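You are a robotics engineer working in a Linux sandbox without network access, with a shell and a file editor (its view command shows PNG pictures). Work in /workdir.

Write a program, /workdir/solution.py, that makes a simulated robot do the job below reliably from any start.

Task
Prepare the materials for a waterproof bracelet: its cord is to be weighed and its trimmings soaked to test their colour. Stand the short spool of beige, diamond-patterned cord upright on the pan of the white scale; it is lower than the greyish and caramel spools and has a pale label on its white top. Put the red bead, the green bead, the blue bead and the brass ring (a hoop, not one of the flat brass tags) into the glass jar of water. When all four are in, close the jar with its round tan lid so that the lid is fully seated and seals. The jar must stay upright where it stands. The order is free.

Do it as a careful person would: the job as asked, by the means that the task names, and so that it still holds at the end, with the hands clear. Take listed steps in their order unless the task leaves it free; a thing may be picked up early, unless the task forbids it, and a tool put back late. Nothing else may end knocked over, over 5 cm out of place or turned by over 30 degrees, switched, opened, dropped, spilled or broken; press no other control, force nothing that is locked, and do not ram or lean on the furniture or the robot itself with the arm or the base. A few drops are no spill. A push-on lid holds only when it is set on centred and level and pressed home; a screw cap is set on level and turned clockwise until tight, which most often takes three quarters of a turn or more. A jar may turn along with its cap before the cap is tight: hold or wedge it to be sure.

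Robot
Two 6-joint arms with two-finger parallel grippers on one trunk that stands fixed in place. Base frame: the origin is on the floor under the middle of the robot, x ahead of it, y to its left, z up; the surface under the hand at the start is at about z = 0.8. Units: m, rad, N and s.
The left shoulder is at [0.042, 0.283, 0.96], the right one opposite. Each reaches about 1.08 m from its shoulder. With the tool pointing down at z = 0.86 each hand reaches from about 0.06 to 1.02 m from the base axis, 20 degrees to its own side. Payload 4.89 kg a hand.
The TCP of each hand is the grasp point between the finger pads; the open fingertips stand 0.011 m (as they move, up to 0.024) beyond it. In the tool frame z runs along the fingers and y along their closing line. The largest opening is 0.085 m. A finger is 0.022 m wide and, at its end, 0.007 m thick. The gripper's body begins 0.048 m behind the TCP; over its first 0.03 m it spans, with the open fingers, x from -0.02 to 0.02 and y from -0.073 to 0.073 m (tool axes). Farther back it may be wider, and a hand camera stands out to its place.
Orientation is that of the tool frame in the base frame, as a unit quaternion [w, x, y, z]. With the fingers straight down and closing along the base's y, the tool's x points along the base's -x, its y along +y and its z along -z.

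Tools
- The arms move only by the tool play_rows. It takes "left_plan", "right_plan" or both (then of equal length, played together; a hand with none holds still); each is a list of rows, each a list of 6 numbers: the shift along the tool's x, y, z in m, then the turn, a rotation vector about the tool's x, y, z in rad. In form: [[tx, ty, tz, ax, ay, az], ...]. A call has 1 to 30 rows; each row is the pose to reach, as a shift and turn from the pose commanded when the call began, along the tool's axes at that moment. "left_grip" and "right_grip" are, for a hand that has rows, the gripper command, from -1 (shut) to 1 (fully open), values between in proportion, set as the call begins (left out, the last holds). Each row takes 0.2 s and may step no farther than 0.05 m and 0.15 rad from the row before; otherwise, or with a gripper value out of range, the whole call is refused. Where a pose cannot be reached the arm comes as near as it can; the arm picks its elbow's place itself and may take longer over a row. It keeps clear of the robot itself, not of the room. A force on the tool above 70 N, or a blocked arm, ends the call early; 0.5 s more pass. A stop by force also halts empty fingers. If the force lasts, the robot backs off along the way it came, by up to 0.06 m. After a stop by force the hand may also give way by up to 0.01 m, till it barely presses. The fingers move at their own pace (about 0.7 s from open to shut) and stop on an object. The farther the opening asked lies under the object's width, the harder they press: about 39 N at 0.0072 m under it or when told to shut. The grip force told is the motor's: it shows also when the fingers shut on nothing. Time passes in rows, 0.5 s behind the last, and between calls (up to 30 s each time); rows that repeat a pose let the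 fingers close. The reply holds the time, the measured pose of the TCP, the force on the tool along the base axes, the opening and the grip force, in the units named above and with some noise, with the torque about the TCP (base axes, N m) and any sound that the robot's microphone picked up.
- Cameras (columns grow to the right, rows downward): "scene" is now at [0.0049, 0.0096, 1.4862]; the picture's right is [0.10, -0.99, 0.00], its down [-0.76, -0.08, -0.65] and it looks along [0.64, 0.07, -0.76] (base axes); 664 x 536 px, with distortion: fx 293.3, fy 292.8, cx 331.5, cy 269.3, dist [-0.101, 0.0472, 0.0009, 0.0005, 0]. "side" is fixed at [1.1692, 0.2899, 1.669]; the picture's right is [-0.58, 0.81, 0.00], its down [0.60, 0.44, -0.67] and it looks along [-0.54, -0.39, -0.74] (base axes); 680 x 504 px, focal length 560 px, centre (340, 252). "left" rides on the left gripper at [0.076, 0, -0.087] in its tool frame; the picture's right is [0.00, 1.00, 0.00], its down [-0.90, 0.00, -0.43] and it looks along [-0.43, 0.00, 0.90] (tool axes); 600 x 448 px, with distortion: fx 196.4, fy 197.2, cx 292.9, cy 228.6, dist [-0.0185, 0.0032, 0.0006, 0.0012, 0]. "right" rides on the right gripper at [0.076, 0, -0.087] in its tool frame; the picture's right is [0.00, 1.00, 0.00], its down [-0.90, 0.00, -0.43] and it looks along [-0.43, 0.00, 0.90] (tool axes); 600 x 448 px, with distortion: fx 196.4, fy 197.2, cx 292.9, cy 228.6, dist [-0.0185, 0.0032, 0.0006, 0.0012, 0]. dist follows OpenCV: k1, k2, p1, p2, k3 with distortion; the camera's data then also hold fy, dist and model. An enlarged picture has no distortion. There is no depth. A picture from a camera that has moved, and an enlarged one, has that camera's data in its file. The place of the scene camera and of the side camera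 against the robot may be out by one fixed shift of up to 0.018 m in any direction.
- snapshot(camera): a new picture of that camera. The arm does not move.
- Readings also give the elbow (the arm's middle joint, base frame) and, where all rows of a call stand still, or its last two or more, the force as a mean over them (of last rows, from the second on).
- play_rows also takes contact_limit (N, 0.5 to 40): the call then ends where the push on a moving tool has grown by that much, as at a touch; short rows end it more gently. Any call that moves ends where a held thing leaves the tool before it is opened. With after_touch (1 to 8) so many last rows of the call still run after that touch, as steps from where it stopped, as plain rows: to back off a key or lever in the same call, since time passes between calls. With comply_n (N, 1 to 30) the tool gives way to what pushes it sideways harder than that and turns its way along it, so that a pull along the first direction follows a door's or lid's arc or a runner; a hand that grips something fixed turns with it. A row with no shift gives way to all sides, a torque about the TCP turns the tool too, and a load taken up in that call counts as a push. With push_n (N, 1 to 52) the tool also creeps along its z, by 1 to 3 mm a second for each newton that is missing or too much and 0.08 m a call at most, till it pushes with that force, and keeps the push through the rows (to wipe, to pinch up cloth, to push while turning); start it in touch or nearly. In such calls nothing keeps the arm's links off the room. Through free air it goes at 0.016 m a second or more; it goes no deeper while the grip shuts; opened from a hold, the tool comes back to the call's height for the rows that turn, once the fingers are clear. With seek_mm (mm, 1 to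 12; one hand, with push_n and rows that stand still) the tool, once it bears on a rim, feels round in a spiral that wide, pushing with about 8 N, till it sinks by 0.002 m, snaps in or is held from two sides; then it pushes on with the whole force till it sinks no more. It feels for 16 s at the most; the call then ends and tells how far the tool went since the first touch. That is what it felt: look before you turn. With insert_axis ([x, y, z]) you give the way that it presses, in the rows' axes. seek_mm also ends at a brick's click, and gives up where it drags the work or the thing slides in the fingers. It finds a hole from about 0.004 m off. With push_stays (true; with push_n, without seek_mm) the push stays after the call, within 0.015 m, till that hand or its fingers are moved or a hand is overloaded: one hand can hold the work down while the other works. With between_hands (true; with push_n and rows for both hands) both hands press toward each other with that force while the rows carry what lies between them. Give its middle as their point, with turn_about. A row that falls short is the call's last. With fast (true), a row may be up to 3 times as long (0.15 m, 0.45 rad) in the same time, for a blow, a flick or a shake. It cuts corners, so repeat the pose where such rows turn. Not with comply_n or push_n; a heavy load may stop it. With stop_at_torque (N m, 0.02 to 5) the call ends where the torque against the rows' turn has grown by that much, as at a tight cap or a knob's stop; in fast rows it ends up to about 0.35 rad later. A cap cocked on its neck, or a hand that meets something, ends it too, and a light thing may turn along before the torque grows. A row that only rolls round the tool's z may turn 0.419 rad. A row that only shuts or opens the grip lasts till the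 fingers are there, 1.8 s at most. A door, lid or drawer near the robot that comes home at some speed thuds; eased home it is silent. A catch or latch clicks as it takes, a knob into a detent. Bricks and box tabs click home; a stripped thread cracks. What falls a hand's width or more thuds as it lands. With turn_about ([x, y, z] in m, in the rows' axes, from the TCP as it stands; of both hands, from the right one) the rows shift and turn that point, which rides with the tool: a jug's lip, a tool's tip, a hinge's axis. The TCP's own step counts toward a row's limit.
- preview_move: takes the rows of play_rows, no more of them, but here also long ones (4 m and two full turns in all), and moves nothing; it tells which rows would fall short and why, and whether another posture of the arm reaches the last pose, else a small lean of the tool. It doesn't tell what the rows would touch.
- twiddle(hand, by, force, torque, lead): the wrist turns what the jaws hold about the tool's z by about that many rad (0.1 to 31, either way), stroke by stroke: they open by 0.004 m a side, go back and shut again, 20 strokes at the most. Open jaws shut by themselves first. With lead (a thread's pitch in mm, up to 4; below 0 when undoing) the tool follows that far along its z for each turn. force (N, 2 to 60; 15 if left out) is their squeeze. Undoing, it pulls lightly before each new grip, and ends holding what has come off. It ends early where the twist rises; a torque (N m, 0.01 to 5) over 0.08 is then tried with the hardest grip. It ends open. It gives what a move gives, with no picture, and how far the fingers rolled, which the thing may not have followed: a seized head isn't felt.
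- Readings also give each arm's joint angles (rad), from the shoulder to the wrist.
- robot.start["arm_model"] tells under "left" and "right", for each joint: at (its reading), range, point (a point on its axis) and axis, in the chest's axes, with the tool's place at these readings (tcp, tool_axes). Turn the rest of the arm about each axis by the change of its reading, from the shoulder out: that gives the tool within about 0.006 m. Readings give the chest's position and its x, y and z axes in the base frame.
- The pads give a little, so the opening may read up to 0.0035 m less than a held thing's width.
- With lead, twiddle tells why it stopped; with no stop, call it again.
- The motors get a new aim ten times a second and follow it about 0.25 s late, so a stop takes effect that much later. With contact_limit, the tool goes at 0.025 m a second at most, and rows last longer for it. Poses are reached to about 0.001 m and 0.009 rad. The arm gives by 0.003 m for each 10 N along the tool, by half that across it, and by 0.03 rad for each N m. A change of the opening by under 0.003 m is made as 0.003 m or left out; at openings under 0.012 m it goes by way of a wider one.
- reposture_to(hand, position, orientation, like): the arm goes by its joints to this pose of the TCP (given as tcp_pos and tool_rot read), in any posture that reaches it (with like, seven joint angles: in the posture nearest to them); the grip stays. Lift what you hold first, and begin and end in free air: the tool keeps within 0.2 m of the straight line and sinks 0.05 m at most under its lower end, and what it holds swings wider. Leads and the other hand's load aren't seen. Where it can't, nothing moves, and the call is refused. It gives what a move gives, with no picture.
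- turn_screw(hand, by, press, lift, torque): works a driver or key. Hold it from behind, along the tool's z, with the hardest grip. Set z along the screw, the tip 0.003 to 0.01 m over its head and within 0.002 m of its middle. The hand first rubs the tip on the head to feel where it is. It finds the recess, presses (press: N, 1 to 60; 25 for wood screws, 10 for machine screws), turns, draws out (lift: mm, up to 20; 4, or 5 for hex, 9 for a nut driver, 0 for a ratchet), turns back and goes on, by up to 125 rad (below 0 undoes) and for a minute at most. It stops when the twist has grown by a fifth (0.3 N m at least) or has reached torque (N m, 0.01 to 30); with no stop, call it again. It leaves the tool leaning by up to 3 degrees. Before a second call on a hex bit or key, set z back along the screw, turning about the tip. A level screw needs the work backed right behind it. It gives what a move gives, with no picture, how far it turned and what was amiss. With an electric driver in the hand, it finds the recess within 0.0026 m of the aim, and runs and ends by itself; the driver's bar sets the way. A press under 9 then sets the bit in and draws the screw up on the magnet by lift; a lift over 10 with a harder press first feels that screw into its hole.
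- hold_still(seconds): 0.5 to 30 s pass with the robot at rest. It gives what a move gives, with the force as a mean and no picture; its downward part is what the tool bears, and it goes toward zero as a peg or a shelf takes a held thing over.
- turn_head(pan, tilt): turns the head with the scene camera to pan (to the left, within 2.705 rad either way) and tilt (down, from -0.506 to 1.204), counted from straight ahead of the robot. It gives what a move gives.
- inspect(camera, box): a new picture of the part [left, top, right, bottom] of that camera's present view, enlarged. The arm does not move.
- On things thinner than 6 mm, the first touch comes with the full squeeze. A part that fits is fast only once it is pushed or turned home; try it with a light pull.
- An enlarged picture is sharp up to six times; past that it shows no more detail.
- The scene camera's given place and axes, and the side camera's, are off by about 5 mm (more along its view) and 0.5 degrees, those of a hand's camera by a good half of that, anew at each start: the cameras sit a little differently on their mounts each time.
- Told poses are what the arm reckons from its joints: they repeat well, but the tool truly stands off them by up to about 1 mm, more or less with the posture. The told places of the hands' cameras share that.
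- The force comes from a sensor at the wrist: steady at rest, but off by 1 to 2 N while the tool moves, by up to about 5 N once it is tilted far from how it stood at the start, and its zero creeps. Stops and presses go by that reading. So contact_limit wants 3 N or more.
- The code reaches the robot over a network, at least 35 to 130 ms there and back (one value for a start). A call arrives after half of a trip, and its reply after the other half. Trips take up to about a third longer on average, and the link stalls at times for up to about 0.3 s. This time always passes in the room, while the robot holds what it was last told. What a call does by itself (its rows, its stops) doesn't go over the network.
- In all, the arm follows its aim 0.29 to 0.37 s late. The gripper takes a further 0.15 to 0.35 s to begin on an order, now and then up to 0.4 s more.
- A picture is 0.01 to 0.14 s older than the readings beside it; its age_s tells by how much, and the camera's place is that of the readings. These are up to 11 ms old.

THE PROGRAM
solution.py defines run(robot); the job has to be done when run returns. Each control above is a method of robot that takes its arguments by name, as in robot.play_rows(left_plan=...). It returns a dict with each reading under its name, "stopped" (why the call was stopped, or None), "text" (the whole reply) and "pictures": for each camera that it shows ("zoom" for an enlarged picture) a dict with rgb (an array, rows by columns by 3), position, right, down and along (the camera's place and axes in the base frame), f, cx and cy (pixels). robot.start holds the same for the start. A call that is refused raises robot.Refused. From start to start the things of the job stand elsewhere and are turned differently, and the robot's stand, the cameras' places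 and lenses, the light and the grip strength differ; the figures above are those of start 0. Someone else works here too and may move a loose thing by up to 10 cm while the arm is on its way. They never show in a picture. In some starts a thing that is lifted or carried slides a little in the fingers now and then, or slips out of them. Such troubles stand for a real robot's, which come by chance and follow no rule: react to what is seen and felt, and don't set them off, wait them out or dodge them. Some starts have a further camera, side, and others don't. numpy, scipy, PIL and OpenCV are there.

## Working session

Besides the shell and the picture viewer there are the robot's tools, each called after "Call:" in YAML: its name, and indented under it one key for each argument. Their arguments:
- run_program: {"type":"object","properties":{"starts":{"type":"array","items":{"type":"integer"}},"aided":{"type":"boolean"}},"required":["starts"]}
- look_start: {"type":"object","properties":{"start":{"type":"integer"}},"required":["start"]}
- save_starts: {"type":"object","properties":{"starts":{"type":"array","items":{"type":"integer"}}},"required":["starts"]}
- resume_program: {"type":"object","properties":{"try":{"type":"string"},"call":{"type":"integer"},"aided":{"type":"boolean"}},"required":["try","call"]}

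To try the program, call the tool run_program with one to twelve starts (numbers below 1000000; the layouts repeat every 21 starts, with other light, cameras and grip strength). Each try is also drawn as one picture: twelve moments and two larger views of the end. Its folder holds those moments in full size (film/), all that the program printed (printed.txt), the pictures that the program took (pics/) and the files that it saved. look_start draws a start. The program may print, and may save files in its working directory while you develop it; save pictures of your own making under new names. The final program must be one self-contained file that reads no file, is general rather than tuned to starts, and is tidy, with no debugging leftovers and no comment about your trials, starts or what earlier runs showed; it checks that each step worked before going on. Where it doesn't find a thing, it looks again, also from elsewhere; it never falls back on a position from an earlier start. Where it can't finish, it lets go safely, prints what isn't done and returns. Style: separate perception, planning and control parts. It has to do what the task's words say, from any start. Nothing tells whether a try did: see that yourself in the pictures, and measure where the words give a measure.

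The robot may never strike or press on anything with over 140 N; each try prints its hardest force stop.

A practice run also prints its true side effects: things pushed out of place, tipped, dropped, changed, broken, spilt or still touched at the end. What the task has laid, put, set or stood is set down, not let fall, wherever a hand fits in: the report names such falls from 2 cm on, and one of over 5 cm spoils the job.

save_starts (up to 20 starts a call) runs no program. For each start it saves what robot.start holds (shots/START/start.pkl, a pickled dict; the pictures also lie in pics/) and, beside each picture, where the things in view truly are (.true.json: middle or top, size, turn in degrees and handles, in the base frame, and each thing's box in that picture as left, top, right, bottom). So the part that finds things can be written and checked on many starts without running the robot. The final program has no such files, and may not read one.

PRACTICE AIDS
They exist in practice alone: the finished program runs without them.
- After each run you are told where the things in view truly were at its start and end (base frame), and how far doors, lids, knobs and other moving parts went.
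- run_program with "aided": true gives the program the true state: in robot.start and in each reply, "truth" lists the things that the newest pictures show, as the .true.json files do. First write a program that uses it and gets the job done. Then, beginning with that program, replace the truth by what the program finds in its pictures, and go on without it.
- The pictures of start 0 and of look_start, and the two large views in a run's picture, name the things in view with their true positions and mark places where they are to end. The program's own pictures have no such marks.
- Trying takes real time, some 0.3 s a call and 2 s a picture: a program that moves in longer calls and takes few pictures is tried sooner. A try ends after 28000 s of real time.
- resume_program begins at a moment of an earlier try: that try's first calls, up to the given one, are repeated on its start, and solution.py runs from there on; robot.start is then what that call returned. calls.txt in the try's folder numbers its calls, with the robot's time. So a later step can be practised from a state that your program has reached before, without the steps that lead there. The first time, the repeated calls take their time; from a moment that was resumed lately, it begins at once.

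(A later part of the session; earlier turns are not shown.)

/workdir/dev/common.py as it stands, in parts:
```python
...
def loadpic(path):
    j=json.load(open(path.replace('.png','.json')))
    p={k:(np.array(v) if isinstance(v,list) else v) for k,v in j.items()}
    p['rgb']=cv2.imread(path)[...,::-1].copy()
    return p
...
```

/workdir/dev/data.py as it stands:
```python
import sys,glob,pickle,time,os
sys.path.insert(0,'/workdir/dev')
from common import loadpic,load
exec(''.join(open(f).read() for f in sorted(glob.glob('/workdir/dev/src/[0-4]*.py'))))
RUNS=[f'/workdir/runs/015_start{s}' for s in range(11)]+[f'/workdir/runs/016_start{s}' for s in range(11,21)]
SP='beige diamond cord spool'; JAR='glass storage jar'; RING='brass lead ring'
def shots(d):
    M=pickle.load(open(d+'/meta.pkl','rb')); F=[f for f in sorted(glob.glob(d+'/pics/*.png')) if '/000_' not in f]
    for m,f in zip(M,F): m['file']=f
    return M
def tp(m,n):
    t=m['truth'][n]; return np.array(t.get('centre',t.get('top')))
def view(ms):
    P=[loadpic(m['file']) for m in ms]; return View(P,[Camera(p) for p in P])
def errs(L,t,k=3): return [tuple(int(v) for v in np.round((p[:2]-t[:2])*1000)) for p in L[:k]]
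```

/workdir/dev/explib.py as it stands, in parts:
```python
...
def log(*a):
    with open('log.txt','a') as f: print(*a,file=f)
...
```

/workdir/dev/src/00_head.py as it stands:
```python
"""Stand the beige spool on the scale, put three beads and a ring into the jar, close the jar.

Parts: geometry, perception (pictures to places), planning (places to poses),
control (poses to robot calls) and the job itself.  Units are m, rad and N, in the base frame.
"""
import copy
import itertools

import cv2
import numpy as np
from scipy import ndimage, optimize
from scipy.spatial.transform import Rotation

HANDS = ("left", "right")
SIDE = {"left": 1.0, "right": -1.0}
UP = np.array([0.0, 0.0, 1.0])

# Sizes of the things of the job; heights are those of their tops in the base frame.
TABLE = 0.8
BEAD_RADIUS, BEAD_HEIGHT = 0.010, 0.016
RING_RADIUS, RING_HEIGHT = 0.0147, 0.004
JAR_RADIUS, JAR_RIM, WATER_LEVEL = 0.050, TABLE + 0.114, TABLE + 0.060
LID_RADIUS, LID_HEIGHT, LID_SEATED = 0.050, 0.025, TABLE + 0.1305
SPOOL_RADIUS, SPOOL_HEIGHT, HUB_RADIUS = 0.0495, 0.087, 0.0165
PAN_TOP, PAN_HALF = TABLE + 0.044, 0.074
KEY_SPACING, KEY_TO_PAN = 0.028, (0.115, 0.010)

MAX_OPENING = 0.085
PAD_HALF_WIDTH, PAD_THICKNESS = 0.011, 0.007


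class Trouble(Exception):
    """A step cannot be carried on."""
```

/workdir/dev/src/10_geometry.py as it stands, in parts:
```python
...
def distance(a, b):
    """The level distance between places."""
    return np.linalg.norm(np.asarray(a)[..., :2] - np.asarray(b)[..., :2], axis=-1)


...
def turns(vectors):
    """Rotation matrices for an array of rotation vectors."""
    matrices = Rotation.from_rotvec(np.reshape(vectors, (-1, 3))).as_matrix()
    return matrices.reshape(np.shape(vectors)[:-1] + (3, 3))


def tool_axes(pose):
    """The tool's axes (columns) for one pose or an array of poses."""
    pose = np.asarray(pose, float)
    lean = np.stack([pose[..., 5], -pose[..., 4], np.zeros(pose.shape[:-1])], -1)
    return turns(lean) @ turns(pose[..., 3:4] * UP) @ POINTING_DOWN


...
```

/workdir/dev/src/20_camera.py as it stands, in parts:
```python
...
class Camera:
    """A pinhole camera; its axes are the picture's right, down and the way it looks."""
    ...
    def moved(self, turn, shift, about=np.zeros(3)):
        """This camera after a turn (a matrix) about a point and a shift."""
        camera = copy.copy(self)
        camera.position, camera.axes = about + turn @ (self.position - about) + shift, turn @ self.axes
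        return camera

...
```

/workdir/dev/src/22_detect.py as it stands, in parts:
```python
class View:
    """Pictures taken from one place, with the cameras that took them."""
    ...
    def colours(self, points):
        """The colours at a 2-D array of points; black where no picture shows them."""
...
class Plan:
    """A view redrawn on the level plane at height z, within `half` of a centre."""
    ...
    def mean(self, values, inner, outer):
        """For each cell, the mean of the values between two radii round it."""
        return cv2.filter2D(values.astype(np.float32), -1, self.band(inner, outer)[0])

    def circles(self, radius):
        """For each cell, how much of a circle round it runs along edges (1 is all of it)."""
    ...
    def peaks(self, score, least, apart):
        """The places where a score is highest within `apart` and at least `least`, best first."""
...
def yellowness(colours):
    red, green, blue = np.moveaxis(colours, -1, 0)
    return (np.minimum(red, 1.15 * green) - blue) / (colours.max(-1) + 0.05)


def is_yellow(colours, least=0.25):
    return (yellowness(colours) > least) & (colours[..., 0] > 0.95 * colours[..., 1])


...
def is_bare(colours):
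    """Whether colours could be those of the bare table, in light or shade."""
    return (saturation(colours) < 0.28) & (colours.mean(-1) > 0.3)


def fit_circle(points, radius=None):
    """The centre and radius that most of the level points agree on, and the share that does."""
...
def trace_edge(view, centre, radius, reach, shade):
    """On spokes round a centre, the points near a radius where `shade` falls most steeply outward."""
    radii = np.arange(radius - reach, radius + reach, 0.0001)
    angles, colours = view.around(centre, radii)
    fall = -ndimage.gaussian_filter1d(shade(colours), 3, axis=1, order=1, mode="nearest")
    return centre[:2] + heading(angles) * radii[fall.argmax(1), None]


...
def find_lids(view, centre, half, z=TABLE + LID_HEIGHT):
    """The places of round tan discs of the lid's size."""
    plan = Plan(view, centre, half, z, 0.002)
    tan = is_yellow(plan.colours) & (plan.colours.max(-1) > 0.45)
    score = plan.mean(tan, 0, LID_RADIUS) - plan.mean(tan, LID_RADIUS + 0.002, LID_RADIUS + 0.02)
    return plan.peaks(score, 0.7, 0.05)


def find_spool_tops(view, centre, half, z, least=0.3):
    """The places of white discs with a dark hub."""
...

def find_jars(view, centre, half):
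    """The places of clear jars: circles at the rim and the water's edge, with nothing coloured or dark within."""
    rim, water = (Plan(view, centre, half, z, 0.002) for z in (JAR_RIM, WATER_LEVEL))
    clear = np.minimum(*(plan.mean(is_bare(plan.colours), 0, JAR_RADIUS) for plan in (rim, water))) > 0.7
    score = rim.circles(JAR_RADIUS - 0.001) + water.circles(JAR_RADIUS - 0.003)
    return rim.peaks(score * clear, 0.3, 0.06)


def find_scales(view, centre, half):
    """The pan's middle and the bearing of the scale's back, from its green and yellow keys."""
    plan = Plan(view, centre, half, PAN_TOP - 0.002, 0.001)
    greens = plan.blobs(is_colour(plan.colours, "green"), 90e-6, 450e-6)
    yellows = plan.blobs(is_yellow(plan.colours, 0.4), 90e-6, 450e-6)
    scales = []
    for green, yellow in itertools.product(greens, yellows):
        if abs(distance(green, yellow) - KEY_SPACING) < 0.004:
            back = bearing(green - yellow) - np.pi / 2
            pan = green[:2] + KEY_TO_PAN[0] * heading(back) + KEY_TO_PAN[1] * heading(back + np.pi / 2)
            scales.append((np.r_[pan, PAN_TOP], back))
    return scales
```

View /workdir/dev/a.png

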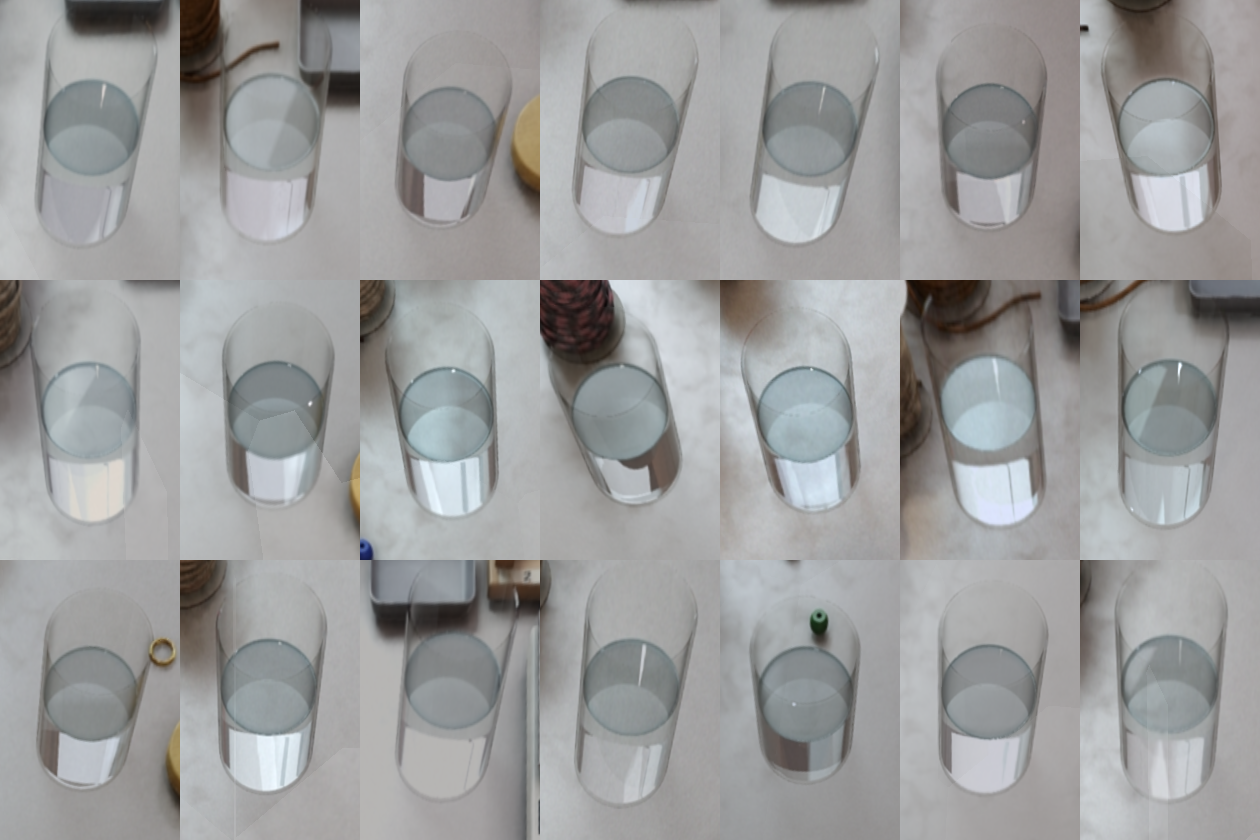

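```bash
cd /workdir/dev && python3 - <<'E'
import re
s=open('src/22_detect.py').read()
a=s.index('def find_jars'); b=s.index('def find_scales')
s=s[:a]+'''def find_jars(view, centre, half):
    """The places of jars of water, whose surface is a faintly teal disc."""
    plan = Plan(view, centre, half, WATER_LEVEL, 0.002)
    bare = is_bare(plan.colours)

    def tint(inner, outer):
        return plan.mean(tealness(plan.colours) * bare, inner, outer) / (plan.mean(bare, inner, outer) + 0.01)
    teal = np.clip((tint(0, WATER_RADIUS) - tint(JAR_RADIUS + 0.002, JAR_RADIUS + 0.015)) / 0.04, 0, 1)
    clear = plan.mean(bare, 0, WATER_RADIUS) > 0.7
    score = plan.circles(WATER_RADIUS) * teal * clear
    if DEBUG: print([round(float(score[np.all(plan.points==p,-1)][0]),2) for p in plan.peaks(score, 0.1, 0.06)[:3]],end=' ')
    return plan.peaks(score, 0.25, 0.06)


'''+s[b:]
s=s.replace('def is_yellow(','''def tealness(colours):
    return np.log(colours[..., 1:].mean(-1) / colours[..., 0])


def is_yellow(''')
open('src/22_detect.py','w').write(s)
h=open('src/00_head.py').read()
h=h.replace("JAR_RADIUS, JAR_RIM, WATER_LEVEL = 0.050, TABLE + 0.114, TABLE + 0.060","JAR_RADIUS, JAR_RIM = 0.050, TABLE + 0.114\nWATER_RADIUS, WATER_LEVEL = 0.047, TABLE + 0.060")
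open('src/00_head.py','w').write(h)
E
cat > /tmp/v.py <<'E'
import sys; sys.path.insert(0,'/workdir/dev')
import data
from data import *
data.DEBUG=True
ims=[]
for d in RUNS:
    M=shots(d); m=M[4]; v=view(M[1:5]); c,h=np.array([0.7,0]),(0.45,0.6)
    print(d.split('start')[1],errs(find_jars(v,c,h),tp(m,JAR),2),end=' | ')
    m=[m for m in M if m['label']=='jar'][0]; v=view([m])
    print(errs(find_jars(v,tp(m,JAR),0.1),tp(m,JAR),2))
    p=Plan(v,tp(m,JAR),0.09,WATER_LEVEL,0.00075)
    ims.append(np.clip(p.colours[::-1,::-1]*170,0,255).astype(np.uint8)[:240,:240])
rows=[np.hstack(ims[i:i+7]) for i in (0,7,14)]
cv2.imwrite('/workdir/dev/a.png',np.vstack(rows)[...,::-1])
E
python3 /tmp/v.py
```

```text
[0.68, 0.57, 0.52] 0 [(22, -9), (156, -25)] | [0.87] [(4, -2)]
[0.76, 0.7, 0.53] 1 [(244, 399), (26, -3)] | [0.82, 0.1] [(0, -2)]
[0.94, 0.75, 0.72] 2 [(530, 446), (394, 194)] | [0.85] [(2, 2)]
[0.81, 0.8, 0.55] 3 [(368, 597), (324, 433)] | [0.85] [(10, 0)]
[0.62, 0.61, 0.58] 4 [(17, 3), (187, 163)] | [0.83, 0.18] [(2, 4)]
[0.7, 0.62, 0.6] 5 [(6, -10), (312, 142)] | [0.87] [(0, 4)]
[0.75, 0.72, 0.57] 6 [(23, -5), (431, 353)] | [0.78] [(0, -2)]
[0.65, 0.65, 0.57] 7 [(188, -82), (16, -10)] | [0.83] [(2, -6)]
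[0.71, 0.68, 0.64] 8 [(20, -5), (498, 459)] | [0.88] [(-4, 2)]
[0.86, 0.71, 0.67] 9 [(386, 352), (18, -4)] | [0.83, 0.13] [(0, 4)]
[0.77, 0.75, 0.59] 10 [(487, 250), (13, 8)] | [0.8, 0.19, 0.16] [(-2, -6)]
[0.81, 0.7, 0.6] 11 [(435, 341), (-1, -1)] | [0.85, 0.2] [(-2, 2)]
[0.89, 0.6, 0.59] 12 [(28, -5), (116, -123)] | [0.75, 0.11] [(4, 0)]
[0.69, 0.68, 0.61] 13 [(293, 395), (19, -9)] | [0.84] [(0, 2)]
[0.83, 0.63, 0.61] 14 [(489, 451), (537, 615)] | [0.85] [(4, -6)]
[0.75, 0.71, 0.63] 15 [(399, 404), (25, 4)] | [0.78] [(2, -2)]
[0.7, 0.59, 0.56] 16 [(30, -7), (276, 511)] | [0.86, 0.18] [(0, 4)]
[0.62, 0.55, 0.49] 17 [(31, 4), (237, -42)] | [0.88] [(4, -8)]
[0.87, 0.87, 0.71] 18 [(602, 485), (558, 323)] | [0.86, 0.12] [(-2, 4)]
[0.71, 0.62, 0.62] 19 [(458, 396), (316, 166)] | [0.83] [(-2, 0)]
[0.59, 0.59, 0.52] 20 [(39, -10), (237, -68)] | [0.84, 0.13] [(-2, 2)]
```

View /workdir/dev/a.png

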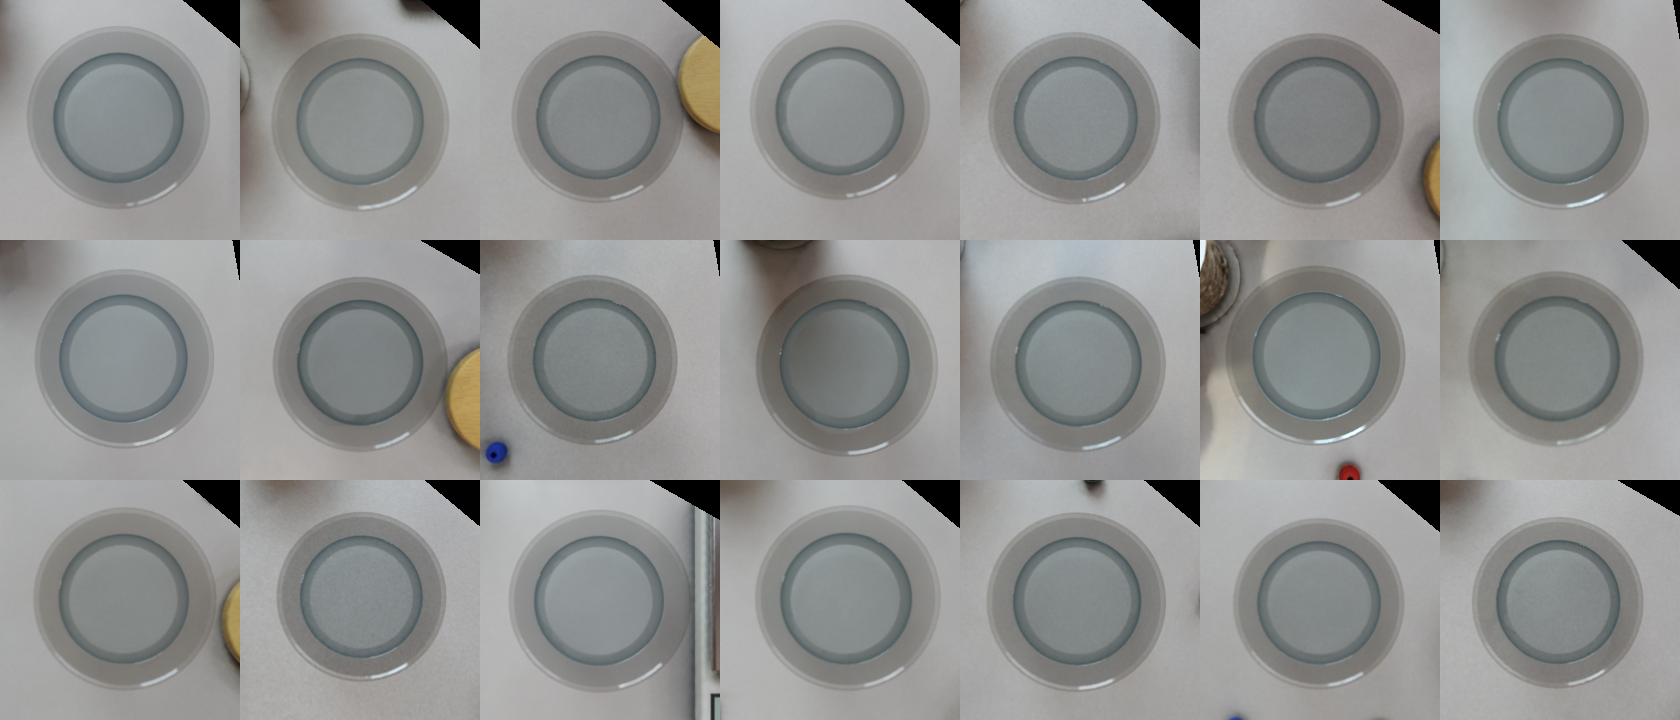

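```bash
cd /workdir/dev && python3 - <<'E'
s=open('src/22_detect.py').read()
s=s.replace("return np.log(colours[..., 1:].mean(-1) / colours[..., 0])","return np.log(colours[..., 1:].min(-1) / colours[..., 0])")
s=s.replace('''    clear = plan.mean(bare, 0, WATER_RADIUS) > 0.7
''','''    black = plan.colours.max(-1) < 0.45 * plan.mean(plan.colours.max(-1), 0, WATER_RADIUS)
    clear = (plan.mean(bare, 0, WATER_RADIUS) > 0.7) & (plan.mean(black, 0, HUB_RADIUS) < 0.12)
''').replace("/ 0.04, 0, 1)","/ 0.06, 0, 1)")
s+='''
def measure_lid(view, place):
    """The lid's middle at the height of the place, and points on its outline."""
    for reach in (0.008, 0.003):
        outline = trace_edge(view, place, LID_RADIUS, reach, lambda colours: np.minimum(yellowness(colours), 0.3))
        middle, radius, share = fit_circle(outline)
        place = np.r_[middle, place[2]]
    return place, radius, share, outline


def measure_jar(view, place):
    """The jar's middle, from the edge of the water."""
    for reach in (0.005, 0.002):
        outline = trace_edge(view, place, WATER_RADIUS, reach, lambda colours: -np.log(colours[..., 0]))
        middle, radius, share = fit_circle(outline)
        place = np.r_[middle, place[2]]
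    return place, radius, share


def measure_spool(view, place):
    for reach in (0.007, 0.003):
        outline = trace_edge(view, place, SPOOL_RADIUS, reach, lambda colours: np.minimum(colours.min(-1) / np.median(colours.min(-1)[:, 0]), 1.1))
        middle, radius, share = fit_circle(outline)
        place = np.r_[middle, place[2]]
    return place, radius, share

'''
open('src/22_detect.py','w').write(s)
E
cat > /tmp/v.py <<'E'
import sys; sys.path.insert(0,'/workdir/dev')
import data
from data import *
data.DEBUG=True
ims=[]
for d in RUNS:
    M=shots(d); m=M[4]; v=view(M[1:5]); c,h=np.array([0.7,0]),(0.45,0.6)
    print(d.split('start')[1],errs(find_jars(v,c,h),tp(m,JAR),1),end=' | ')
    m=[m for m in M if m['label']=='jar'][0]; v=view([m])
    p,r,s=measure_jar(v,find_jars(v,tp(m,JAR),0.1)[0]); print(f'r={r*1e3:.1f} {s:.2f}',end=' | ')
    m=[m for m in M if m['label']=='spool'][0]; v=view([m])
    p,r,s=measure_spool(v,find_spool_tops(v,tp(m,SP),0.1,0.885)[0]); print(f'sp r={r*1e3:.1f} {s:.2f}',end=' | ')
    pl=Plan(v,p,0.06,0.885,0.0005); ims.append(np.clip(pl.colours[::-1,::-1]*170,0,255).astype(np.uint8)[:240,:240])
    for m in [m for m in M if m['label']=='calib'][:4]:
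        v=view([m]); p,r,s,o=measure_lid(v,find_lids(v,tp(m,'lid'),0.1,0.823)[0]); print(f'{r*1e3:.1f} {s:.2f}',end=' ')
    print()
rows=[np.hstack(ims[i:i+7]) for i in (0,7,14)]
cv2.imwrite('/workdir/dev/a.png',np.vstack(rows)[...,::-1])
E
python3 /tmp/v.py
```

```text
[0.57, 0.55, 0.47] 0 [(22, -9)] | [0.8] r=48.6 1.00 | sp r=48.2 1.00 | 51.4 0.90 51.0 1.00 51.1 0.82 51.3 1.00 
[0.7, 0.48, 0.46] 1 [(26, -3)] | [0.82] r=47.6 1.00 | sp r=49.9 1.00 | 50.6 0.89 50.5 1.00 50.6 0.78 50.5 1.00 
[0.52, 0.51, 0.49] 2 [(382, -22)] | [0.85] r=46.5 1.00 | sp r=49.0 1.00 | 49.6 0.93 49.7 1.00 49.9 0.93 49.5 0.99 
[0.45, 0.44, 0.38] 3 [(180, -45)] | [0.85] r=48.1 1.00 | sp r=49.5 1.00 | 50.9 0.97 50.8 1.00 50.8 0.81 50.9 1.00 
[0.57, 0.47, 0.46] 4 [(183, 3)] | [0.83, 0.15] r=46.5 1.00 | sp r=48.0 1.00 | 49.5 0.90 49.6 1.00 49.8 0.82 49.4 1.00 
[0.57, 0.53, 0.5] 5 [(296, -48)] | [0.87] r=47.3 1.00 | sp r=49.3 1.00 | 50.3 0.98 50.2 1.00 50.4 0.89 50.2 1.00 
[0.75, 0.57, 0.48] 6 [(23, -5)] | [0.78] r=47.2 1.00 | sp r=49.0 1.00 | 51.5 0.98 51.2 1.00 51.3 0.88 51.4 1.00 
[0.58, 0.49, 0.45] 7 [(196, -80)] | [0.78] r=48.0 1.00 | sp r=50.0 1.00 | 50.6 1.00 50.4 1.00 50.6 0.88 50.5 1.00 
[0.6, 0.54, 0.46] 8 [(344, -25)] | [0.88] r=47.1 1.00 | sp r=47.6 1.00 | 50.0 0.93 50.0 1.00 50.2 0.83 50.0 1.00 
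[0.71, 0.6, 0.45] 9 [(18, -4)] | [0.83, 0.1] r=46.1 1.00 | sp r=47.4 1.00 | 49.9 0.94 50.0 1.00 50.1 0.83 49.9 1.00 
[0.75, 0.59, 0.47] 10 [(13, 8)] | [0.8, 0.16, 0.16] r=48.6 0.99 | sp r=50.2 1.00 | 50.2 0.93 50.0 1.00 50.4 0.82 50.0 1.00 
[0.7, 0.6, 0.45] 11 [(-1, -1)] | [0.85, 0.14] r=47.2 0.99 | sp r=48.6 1.00 | 50.9 0.94 50.6 1.00 50.8 0.85 50.8 1.00 
[0.89, 0.59, 0.51] 12 [(28, -5)] | [0.75, 0.11] r=47.9 1.00 | sp r=49.0 1.00 | 51.3 0.99 51.0 1.00 51.3 0.82 51.2 1.00 
[0.68, 0.53, 0.5] 13 [(19, -9)] | [0.84] r=47.0 1.00 | sp r=48.1 1.00 | 50.0 0.93 50.0 1.00 50.3 0.88 49.9 1.00 
[0.54, 0.43, 0.39] 14 [(331, -21)] | [0.85] r=48.6 1.00 | sp r=49.6 1.00 | 51.6 0.98 51.2 1.00 51.4 0.83 51.5 1.00 
[0.62, 0.57, 0.46] 15 [(27, 6)] | [0.78] r=45.9 1.00 | sp r=49.6 1.00 | 49.0 0.93 49.2 1.00 49.4 0.85 49.0 1.00 
[0.54, 0.45, 0.44] 16 [(30, -5)] | [0.78, 0.12] r=48.5 1.00 | sp r=48.9 1.00 | 51.4 0.94 50.9 1.00 51.3 0.84 51.1 1.00 
[0.54, 0.43, 0.42] 17 [(239, -42)] | [0.88] r=48.8 1.00 | sp r=48.7 1.00 | 52.0 1.00 51.4 1.00 51.7 0.84 51.7 1.00 
[0.69, 0.4, 0.38] 18 [(2, -1)] | [0.86] r=47.9 1.00 | sp r=48.5 1.00 | 51.0 0.91 50.7 1.00 50.9 0.82 50.7 1.00 
[0.5, 0.46, 0.37] 19 [(304, -80)] | [0.83] r=46.2 1.00 | sp r=48.7 1.00 | 49.5 0.94 49.5 0.98 49.6 0.82 49.3 0.98 
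[0.53, 0.48, 0.47] 20 [(237, -82)] | [0.84, 0.12] r=46.4 1.00 | sp r=49.1 1.00 | 49.3 0.96 49.5 1.00 49.7 0.82 49.3 1.00 
```

View /workdir/dev/a.png

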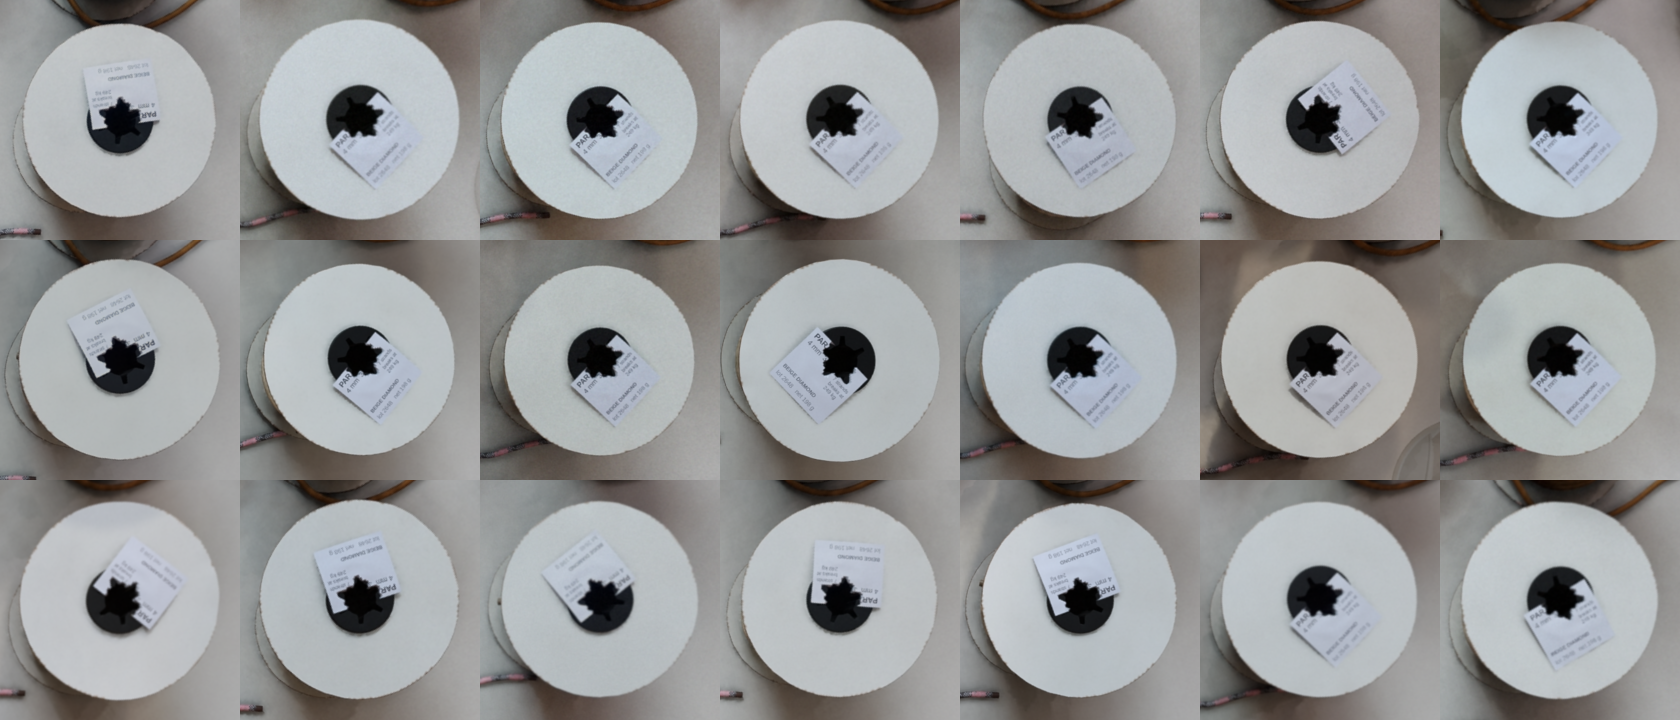

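```bash
cd /workdir/dev && cat > /tmp/v.py <<'E'
import sys; sys.path.insert(0,'/workdir/dev')
import data
from data import *
data.DEBUG=False
def fit(obs,z,R=None):
    def res(x):
        out=[x[:3]/0.004*0.0003,x[3:6]/0.006*0.0003]
        for pose,eye,pts in obs:
            A=tool_axes(pose); e=eye+A@x[:3]; rays=(pts-eye)@turns(A@x[3:6]).T
            hit=e+rays*((z-e[2])/rays[:,2:])
            out.append((distance(hit,x[6:8])-(R or x[8]))/3)
        return np.concatenate(out)
    x0=np.r_[np.zeros(6),obs[0][2].mean(0)[:2],0.05]
    r=optimize.least_squares(res,x0,loss='soft_l1',f_scale=0.0003,x_scale=0.001)
    return r.x,np.sqrt(np.mean(r.fun[6:]**2))*3
def cview(m,x):
    p=loadpic(m['file']); c=Camera(p); A=tool_axes(m['pose'])
    return View([p],[c.moved(turns(A@x[3:6]),A@x[:3],c.position)])
Z=0.822
E=[];Rs=[]
for d in RUNS:
    M=shots(d); X={}; s=d.split('start')[1]+' '
    for h in HANDS:
        obs=[]
        for m in M:
            if m['label']=='calib' and m['cam']==h:
                v=view([m]); p,r,sh,o=measure_lid(v,find_lids(v,tp(m,'lid'),0.1,Z)[0])
                o=o[((o-p[:2])*(v.position[:2]-o)).sum(1)<-0.0002]
                obs.append((m['pose'],v.position,np.c_[o,np.full(len(o),Z)]))
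        x,rms=fit(obs,Z); Rs.append(x[8]); X[h],rms=fit(obs,Z,0.0503); x=X[h]
        s+=f"{h[0]}{len(obs)} t={(x[:3]*1e3).round(1)} r={np.degrees(x[3:6]).round(1)} c={((x[6:8]-tp(m,'lid')[:2])*1e3).round(1)} rms={rms*1e3:.2f} "
    m=[m for m in M if m['label']=='jar'][0]; v=cview(m,X[m['cam']])
    p,r,_=measure_jar(v,find_jars(v,tp(m,JAR),0.1)[0]); e1=(p-tp(m,JAR))[:2]*1e3; r1=r
    m=[m for m in M if m['label']=='spool'][0]; v=cview(m,X[m['cam']])
    p,r,_=measure_spool(v,find_spool_tops(v,tp(m,SP),0.1,0.885)[0]); e2=(p-tp(m,SP))[:2]*1e3
    E.append([*e1,r1*1e3,*e2,r*1e3])
    print(s.replace('  ',' '),np.round(E[-1],1))
print(np.mean(Rs),np.std(Rs)); print(np.mean(E,0).round(2),np.std(E,0).round(2))
E
python3 /tmp/v.py
```

```text
0 l4 t=[ 3.5 2.5 -2.8] r=[-0.1 0.2 0.2] c=[-0.5 -0.2] rms=0.13 r4 t=[-0.8 1.2 5.8] r=[-0.2 -0.2 0.1] c=[-1.5 -0.1] rms=0.15  [-1.2  0.2 47.5  0.  -0.7 49.2]
1 l4 t=[1.5 0.4 5.9] r=[-0.1 -0.2 0.1] c=[-0.3 0.2] rms=0.19 r4 t=[ 1.9 -0.5 2. ] r=[ 0.1 -0.1 0.1] c=[-0.2 -0.8] rms=0.20  [ 0.1 -0.8 47.2  0.1 -0.2 49. ]
2 l4 t=[0. 0.7 0. ] r=[ 0.1 -0.1 0. ] c=[-0.3 0.4] rms=0.21 r4 t=[-0.1 2. -3.5] r=[-0.1 -0.2 0.2] c=[-1.3 -0.6] rms=0.22  [-0.6 -0.4 47.3 -0.   0.1 49. ]
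3 l4 t=[-0.5 -0.9 2.4] r=[-0.2 -0.2 0.2] c=[-1.1 -0.4] rms=0.15 r4 t=[-2.5 2.9 3.5] r=[-0. -0.1 0.1] c=[ 0.8 -0.9] rms=0.20  [ 1.8 -0.6 47.4 -0.2 -0.5 49. ]
4 l2 t=[ 0.7 -1.1 0.6] r=[0.1 0. 0. ] c=[ 0.6 -0.4] rms=0.11 r4 t=[ 1.8 2. -4. ] r=[-0.4 -0.1 -0. ] c=[-1. -0.2] rms=0.16  [-0.4 -0.5 47.3 -0.5  0.4 48.9]
5 l4 t=[ 0.4 -2.9 1.9] r=[0.1 0.3 0.1] c=[-0.3 -1. ] rms=0.12 r4 t=[ 2.7 0.5 -0.2] r=[-0.1 -0.2 -0.3] c=[0.5 0.1] rms=0.25  [ 0.8 -0.1 47.3  0.5 -1.7 49.2]
6 l4 t=[ 1.6 -0.3 0.1] r=[-0.1 -0.5 0.4] c=[-1.4 -0.4] rms=0.13 r4 t=[-1.1 -1.9 6. ] r=[ 0.4 -0.3 -0.1] c=[-1.4 -0.5] rms=0.20  [-1.2 -0.7 47.2 -0.7 -0.4 49. ]
7 l4 t=[-1.3 -0.9 2.7] r=[-0.2 -0.1 0.1] c=[ 0.3 -0.6] rms=0.14 r4 t=[-2.2 1.4 1.3] r=[ 0.1 0.1 -0.2] c=[1.3 0.9] rms=0.16  [ 0.5 -1.1 47.4  1.1 -1.1 49.3]
8 l4 t=[ 5.5 -0.6 -4. ] r=[-0.2 0. -0.2] c=[-1.1 -0.6] rms=0.10 r4 t=[ 3.9 -2.3 -1. ] r=[ 0. -0.3 -0.2] c=[0.6 0. ] rms=0.11  [ 1.3  0.1 47.3  0.2 -2.7 49.1]
9 l4 t=[ 4.5 2.4 -5.9] r=[ 0.5 -0.2 0.1] c=[-0.1 0.2] rms=0.11 r4 t=[ 5. -1.8 -1.7] r=[ 0.2 -0.2 0. ] c=[-0.8 0.3] rms=0.12  [-0.   0.2 47.4 -0.2  0.  48.9]
10 l4 t=[-4. -1.9 5.7] r=[ 0.3 0.1 -0.3] c=[-0.7 -0.2] rms=0.15 r4 t=[-1.4 -0.4 -1.4] r=[-0.2 0.5 0.2] c=[-1.4 -0.1] rms=0.21  [-0.4 -0.3 47.4 -0.1 -0.2 48.8]
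11 l4 t=[ 1.6 -2.1 0. ] r=[0.1 0.1 0. ] c=[-0.6 -0.8] rms=0.21 r4 t=[2.4 2.2 2.9] r=[ 0.5 -0. -0. ] c=[ 0.3 -0.1] rms=0.17  [-0.  -0.6 47.2 -0.1 -1.5 48.9]
12 l4 t=[2. 2.5 3.7] r=[-0. -0. -0.3] c=[ 0.2 -0.3] rms=0.12 r4 t=[-0.6 0.6 5. ] r=[-0.  0. -0.3] c=[1.2 1.1] rms=0.15  [ 0.5 -0.2 47.1 -0.3 -0.4 48.7]
13 l4 t=[ 2.8 0.9 -3.4] r=[ 0.2 -0.3 0.2] c=[ 0.2 -0.6] rms=0.17 r4 t=[ 0.8 1.6 -1.2] r=[ 0.1 0.1 -0. ] c=[0.8 0.7] rms=0.14  [ 0.6  0.1 47.2  1.1 -0.6 48.9]
14 l4 t=[-0.8 -0.8 0.9] r=[-0.4 -0.4 -0.1] c=[-0.3 0.1] rms=0.19 r4 t=[-1.9 -0.1 6.3] r=[0.3 0. 0.1] c=[-0.5 -1. ] rms=0.24  [-0.2 -1.1 47.3  0.3 -0.  49.2]
15 l4 t=[ 2.8 -1.  4.6] r=[ 0.1 -0.1 -0.1] c=[0. 0.1] rms=0.14 r4 t=[-0.4 0.6 -6.3] r=[-0.1 -0.3 -0.1] c=[-0.3 -1.1] rms=0.15  [ 0.2 -1.4 47.2  0.8 -0.7 49.2]
16 l4 t=[ 4.8 -0.5 1.2] r=[ 0.1 -0.3 -0.1] c=[-0.8 0.6] rms=0.26 r4 t=[-1.6 -0.5 4.7] r=[-0.1 0.4 0. ] c=[-1.  0.1] rms=0.19  [-0.7  0.4 47.5 -0.6  0.5 49.2]
17 l2 t=[-1.6 -0.8 -4.5] r=[ 0. -0.1 0. ] c=[0. 0.3] rms=0.12 r4 t=[-4. -2.2 7.8] r=[-0.  0.1 -0.3] c=[-1.2 -1. ] rms=0.17  [-0.7 -1.  47.4  0.7 -0.3 49.2]
18 l4 t=[-0.8 -0.4 -5.5] r=[ 0.1 -0.2 0.1] c=[-0.4 0.6] rms=0.15 r4 t=[ 2.5 -0.1 2.9] r=[0.2 0.1 0. ] c=[1.2 0.3] rms=0.16  [ 1.4  0.6 47.3  0.   0.6 49.2]
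19 l4 t=[3.2 2.7 1.2] r=[ 0.1 -0.2 0.1] c=[-0.1 0.2] rms=0.24 r4 t=[ 1.5 -0.9 -4.4] r=[ 0.2 0. -0.1] c=[-1.1 0.8] rms=0.35  [-0.2  0.5 47.1  0.1 -0.  48.9]
20 l4 t=[-0.9 -2.2 -0.7] r=[-0.1 -0.2 0.4] c=[0.3 0.2] rms=0.17 r4 t=[ 1.8 -0.4 -4.3] r=[-0.  0. -0.2] c=[-0.6 0.2] rms=0.12  [-0.1  0.3 47.3  0.8  0.1 49. ]
0.05041338325842811 0.00016128294353660841
[ 0.08 -0.31 47.31  0.14 -0.45 49.03] [0.79 0.56 0.11 0.52 0.76 0.17]
```

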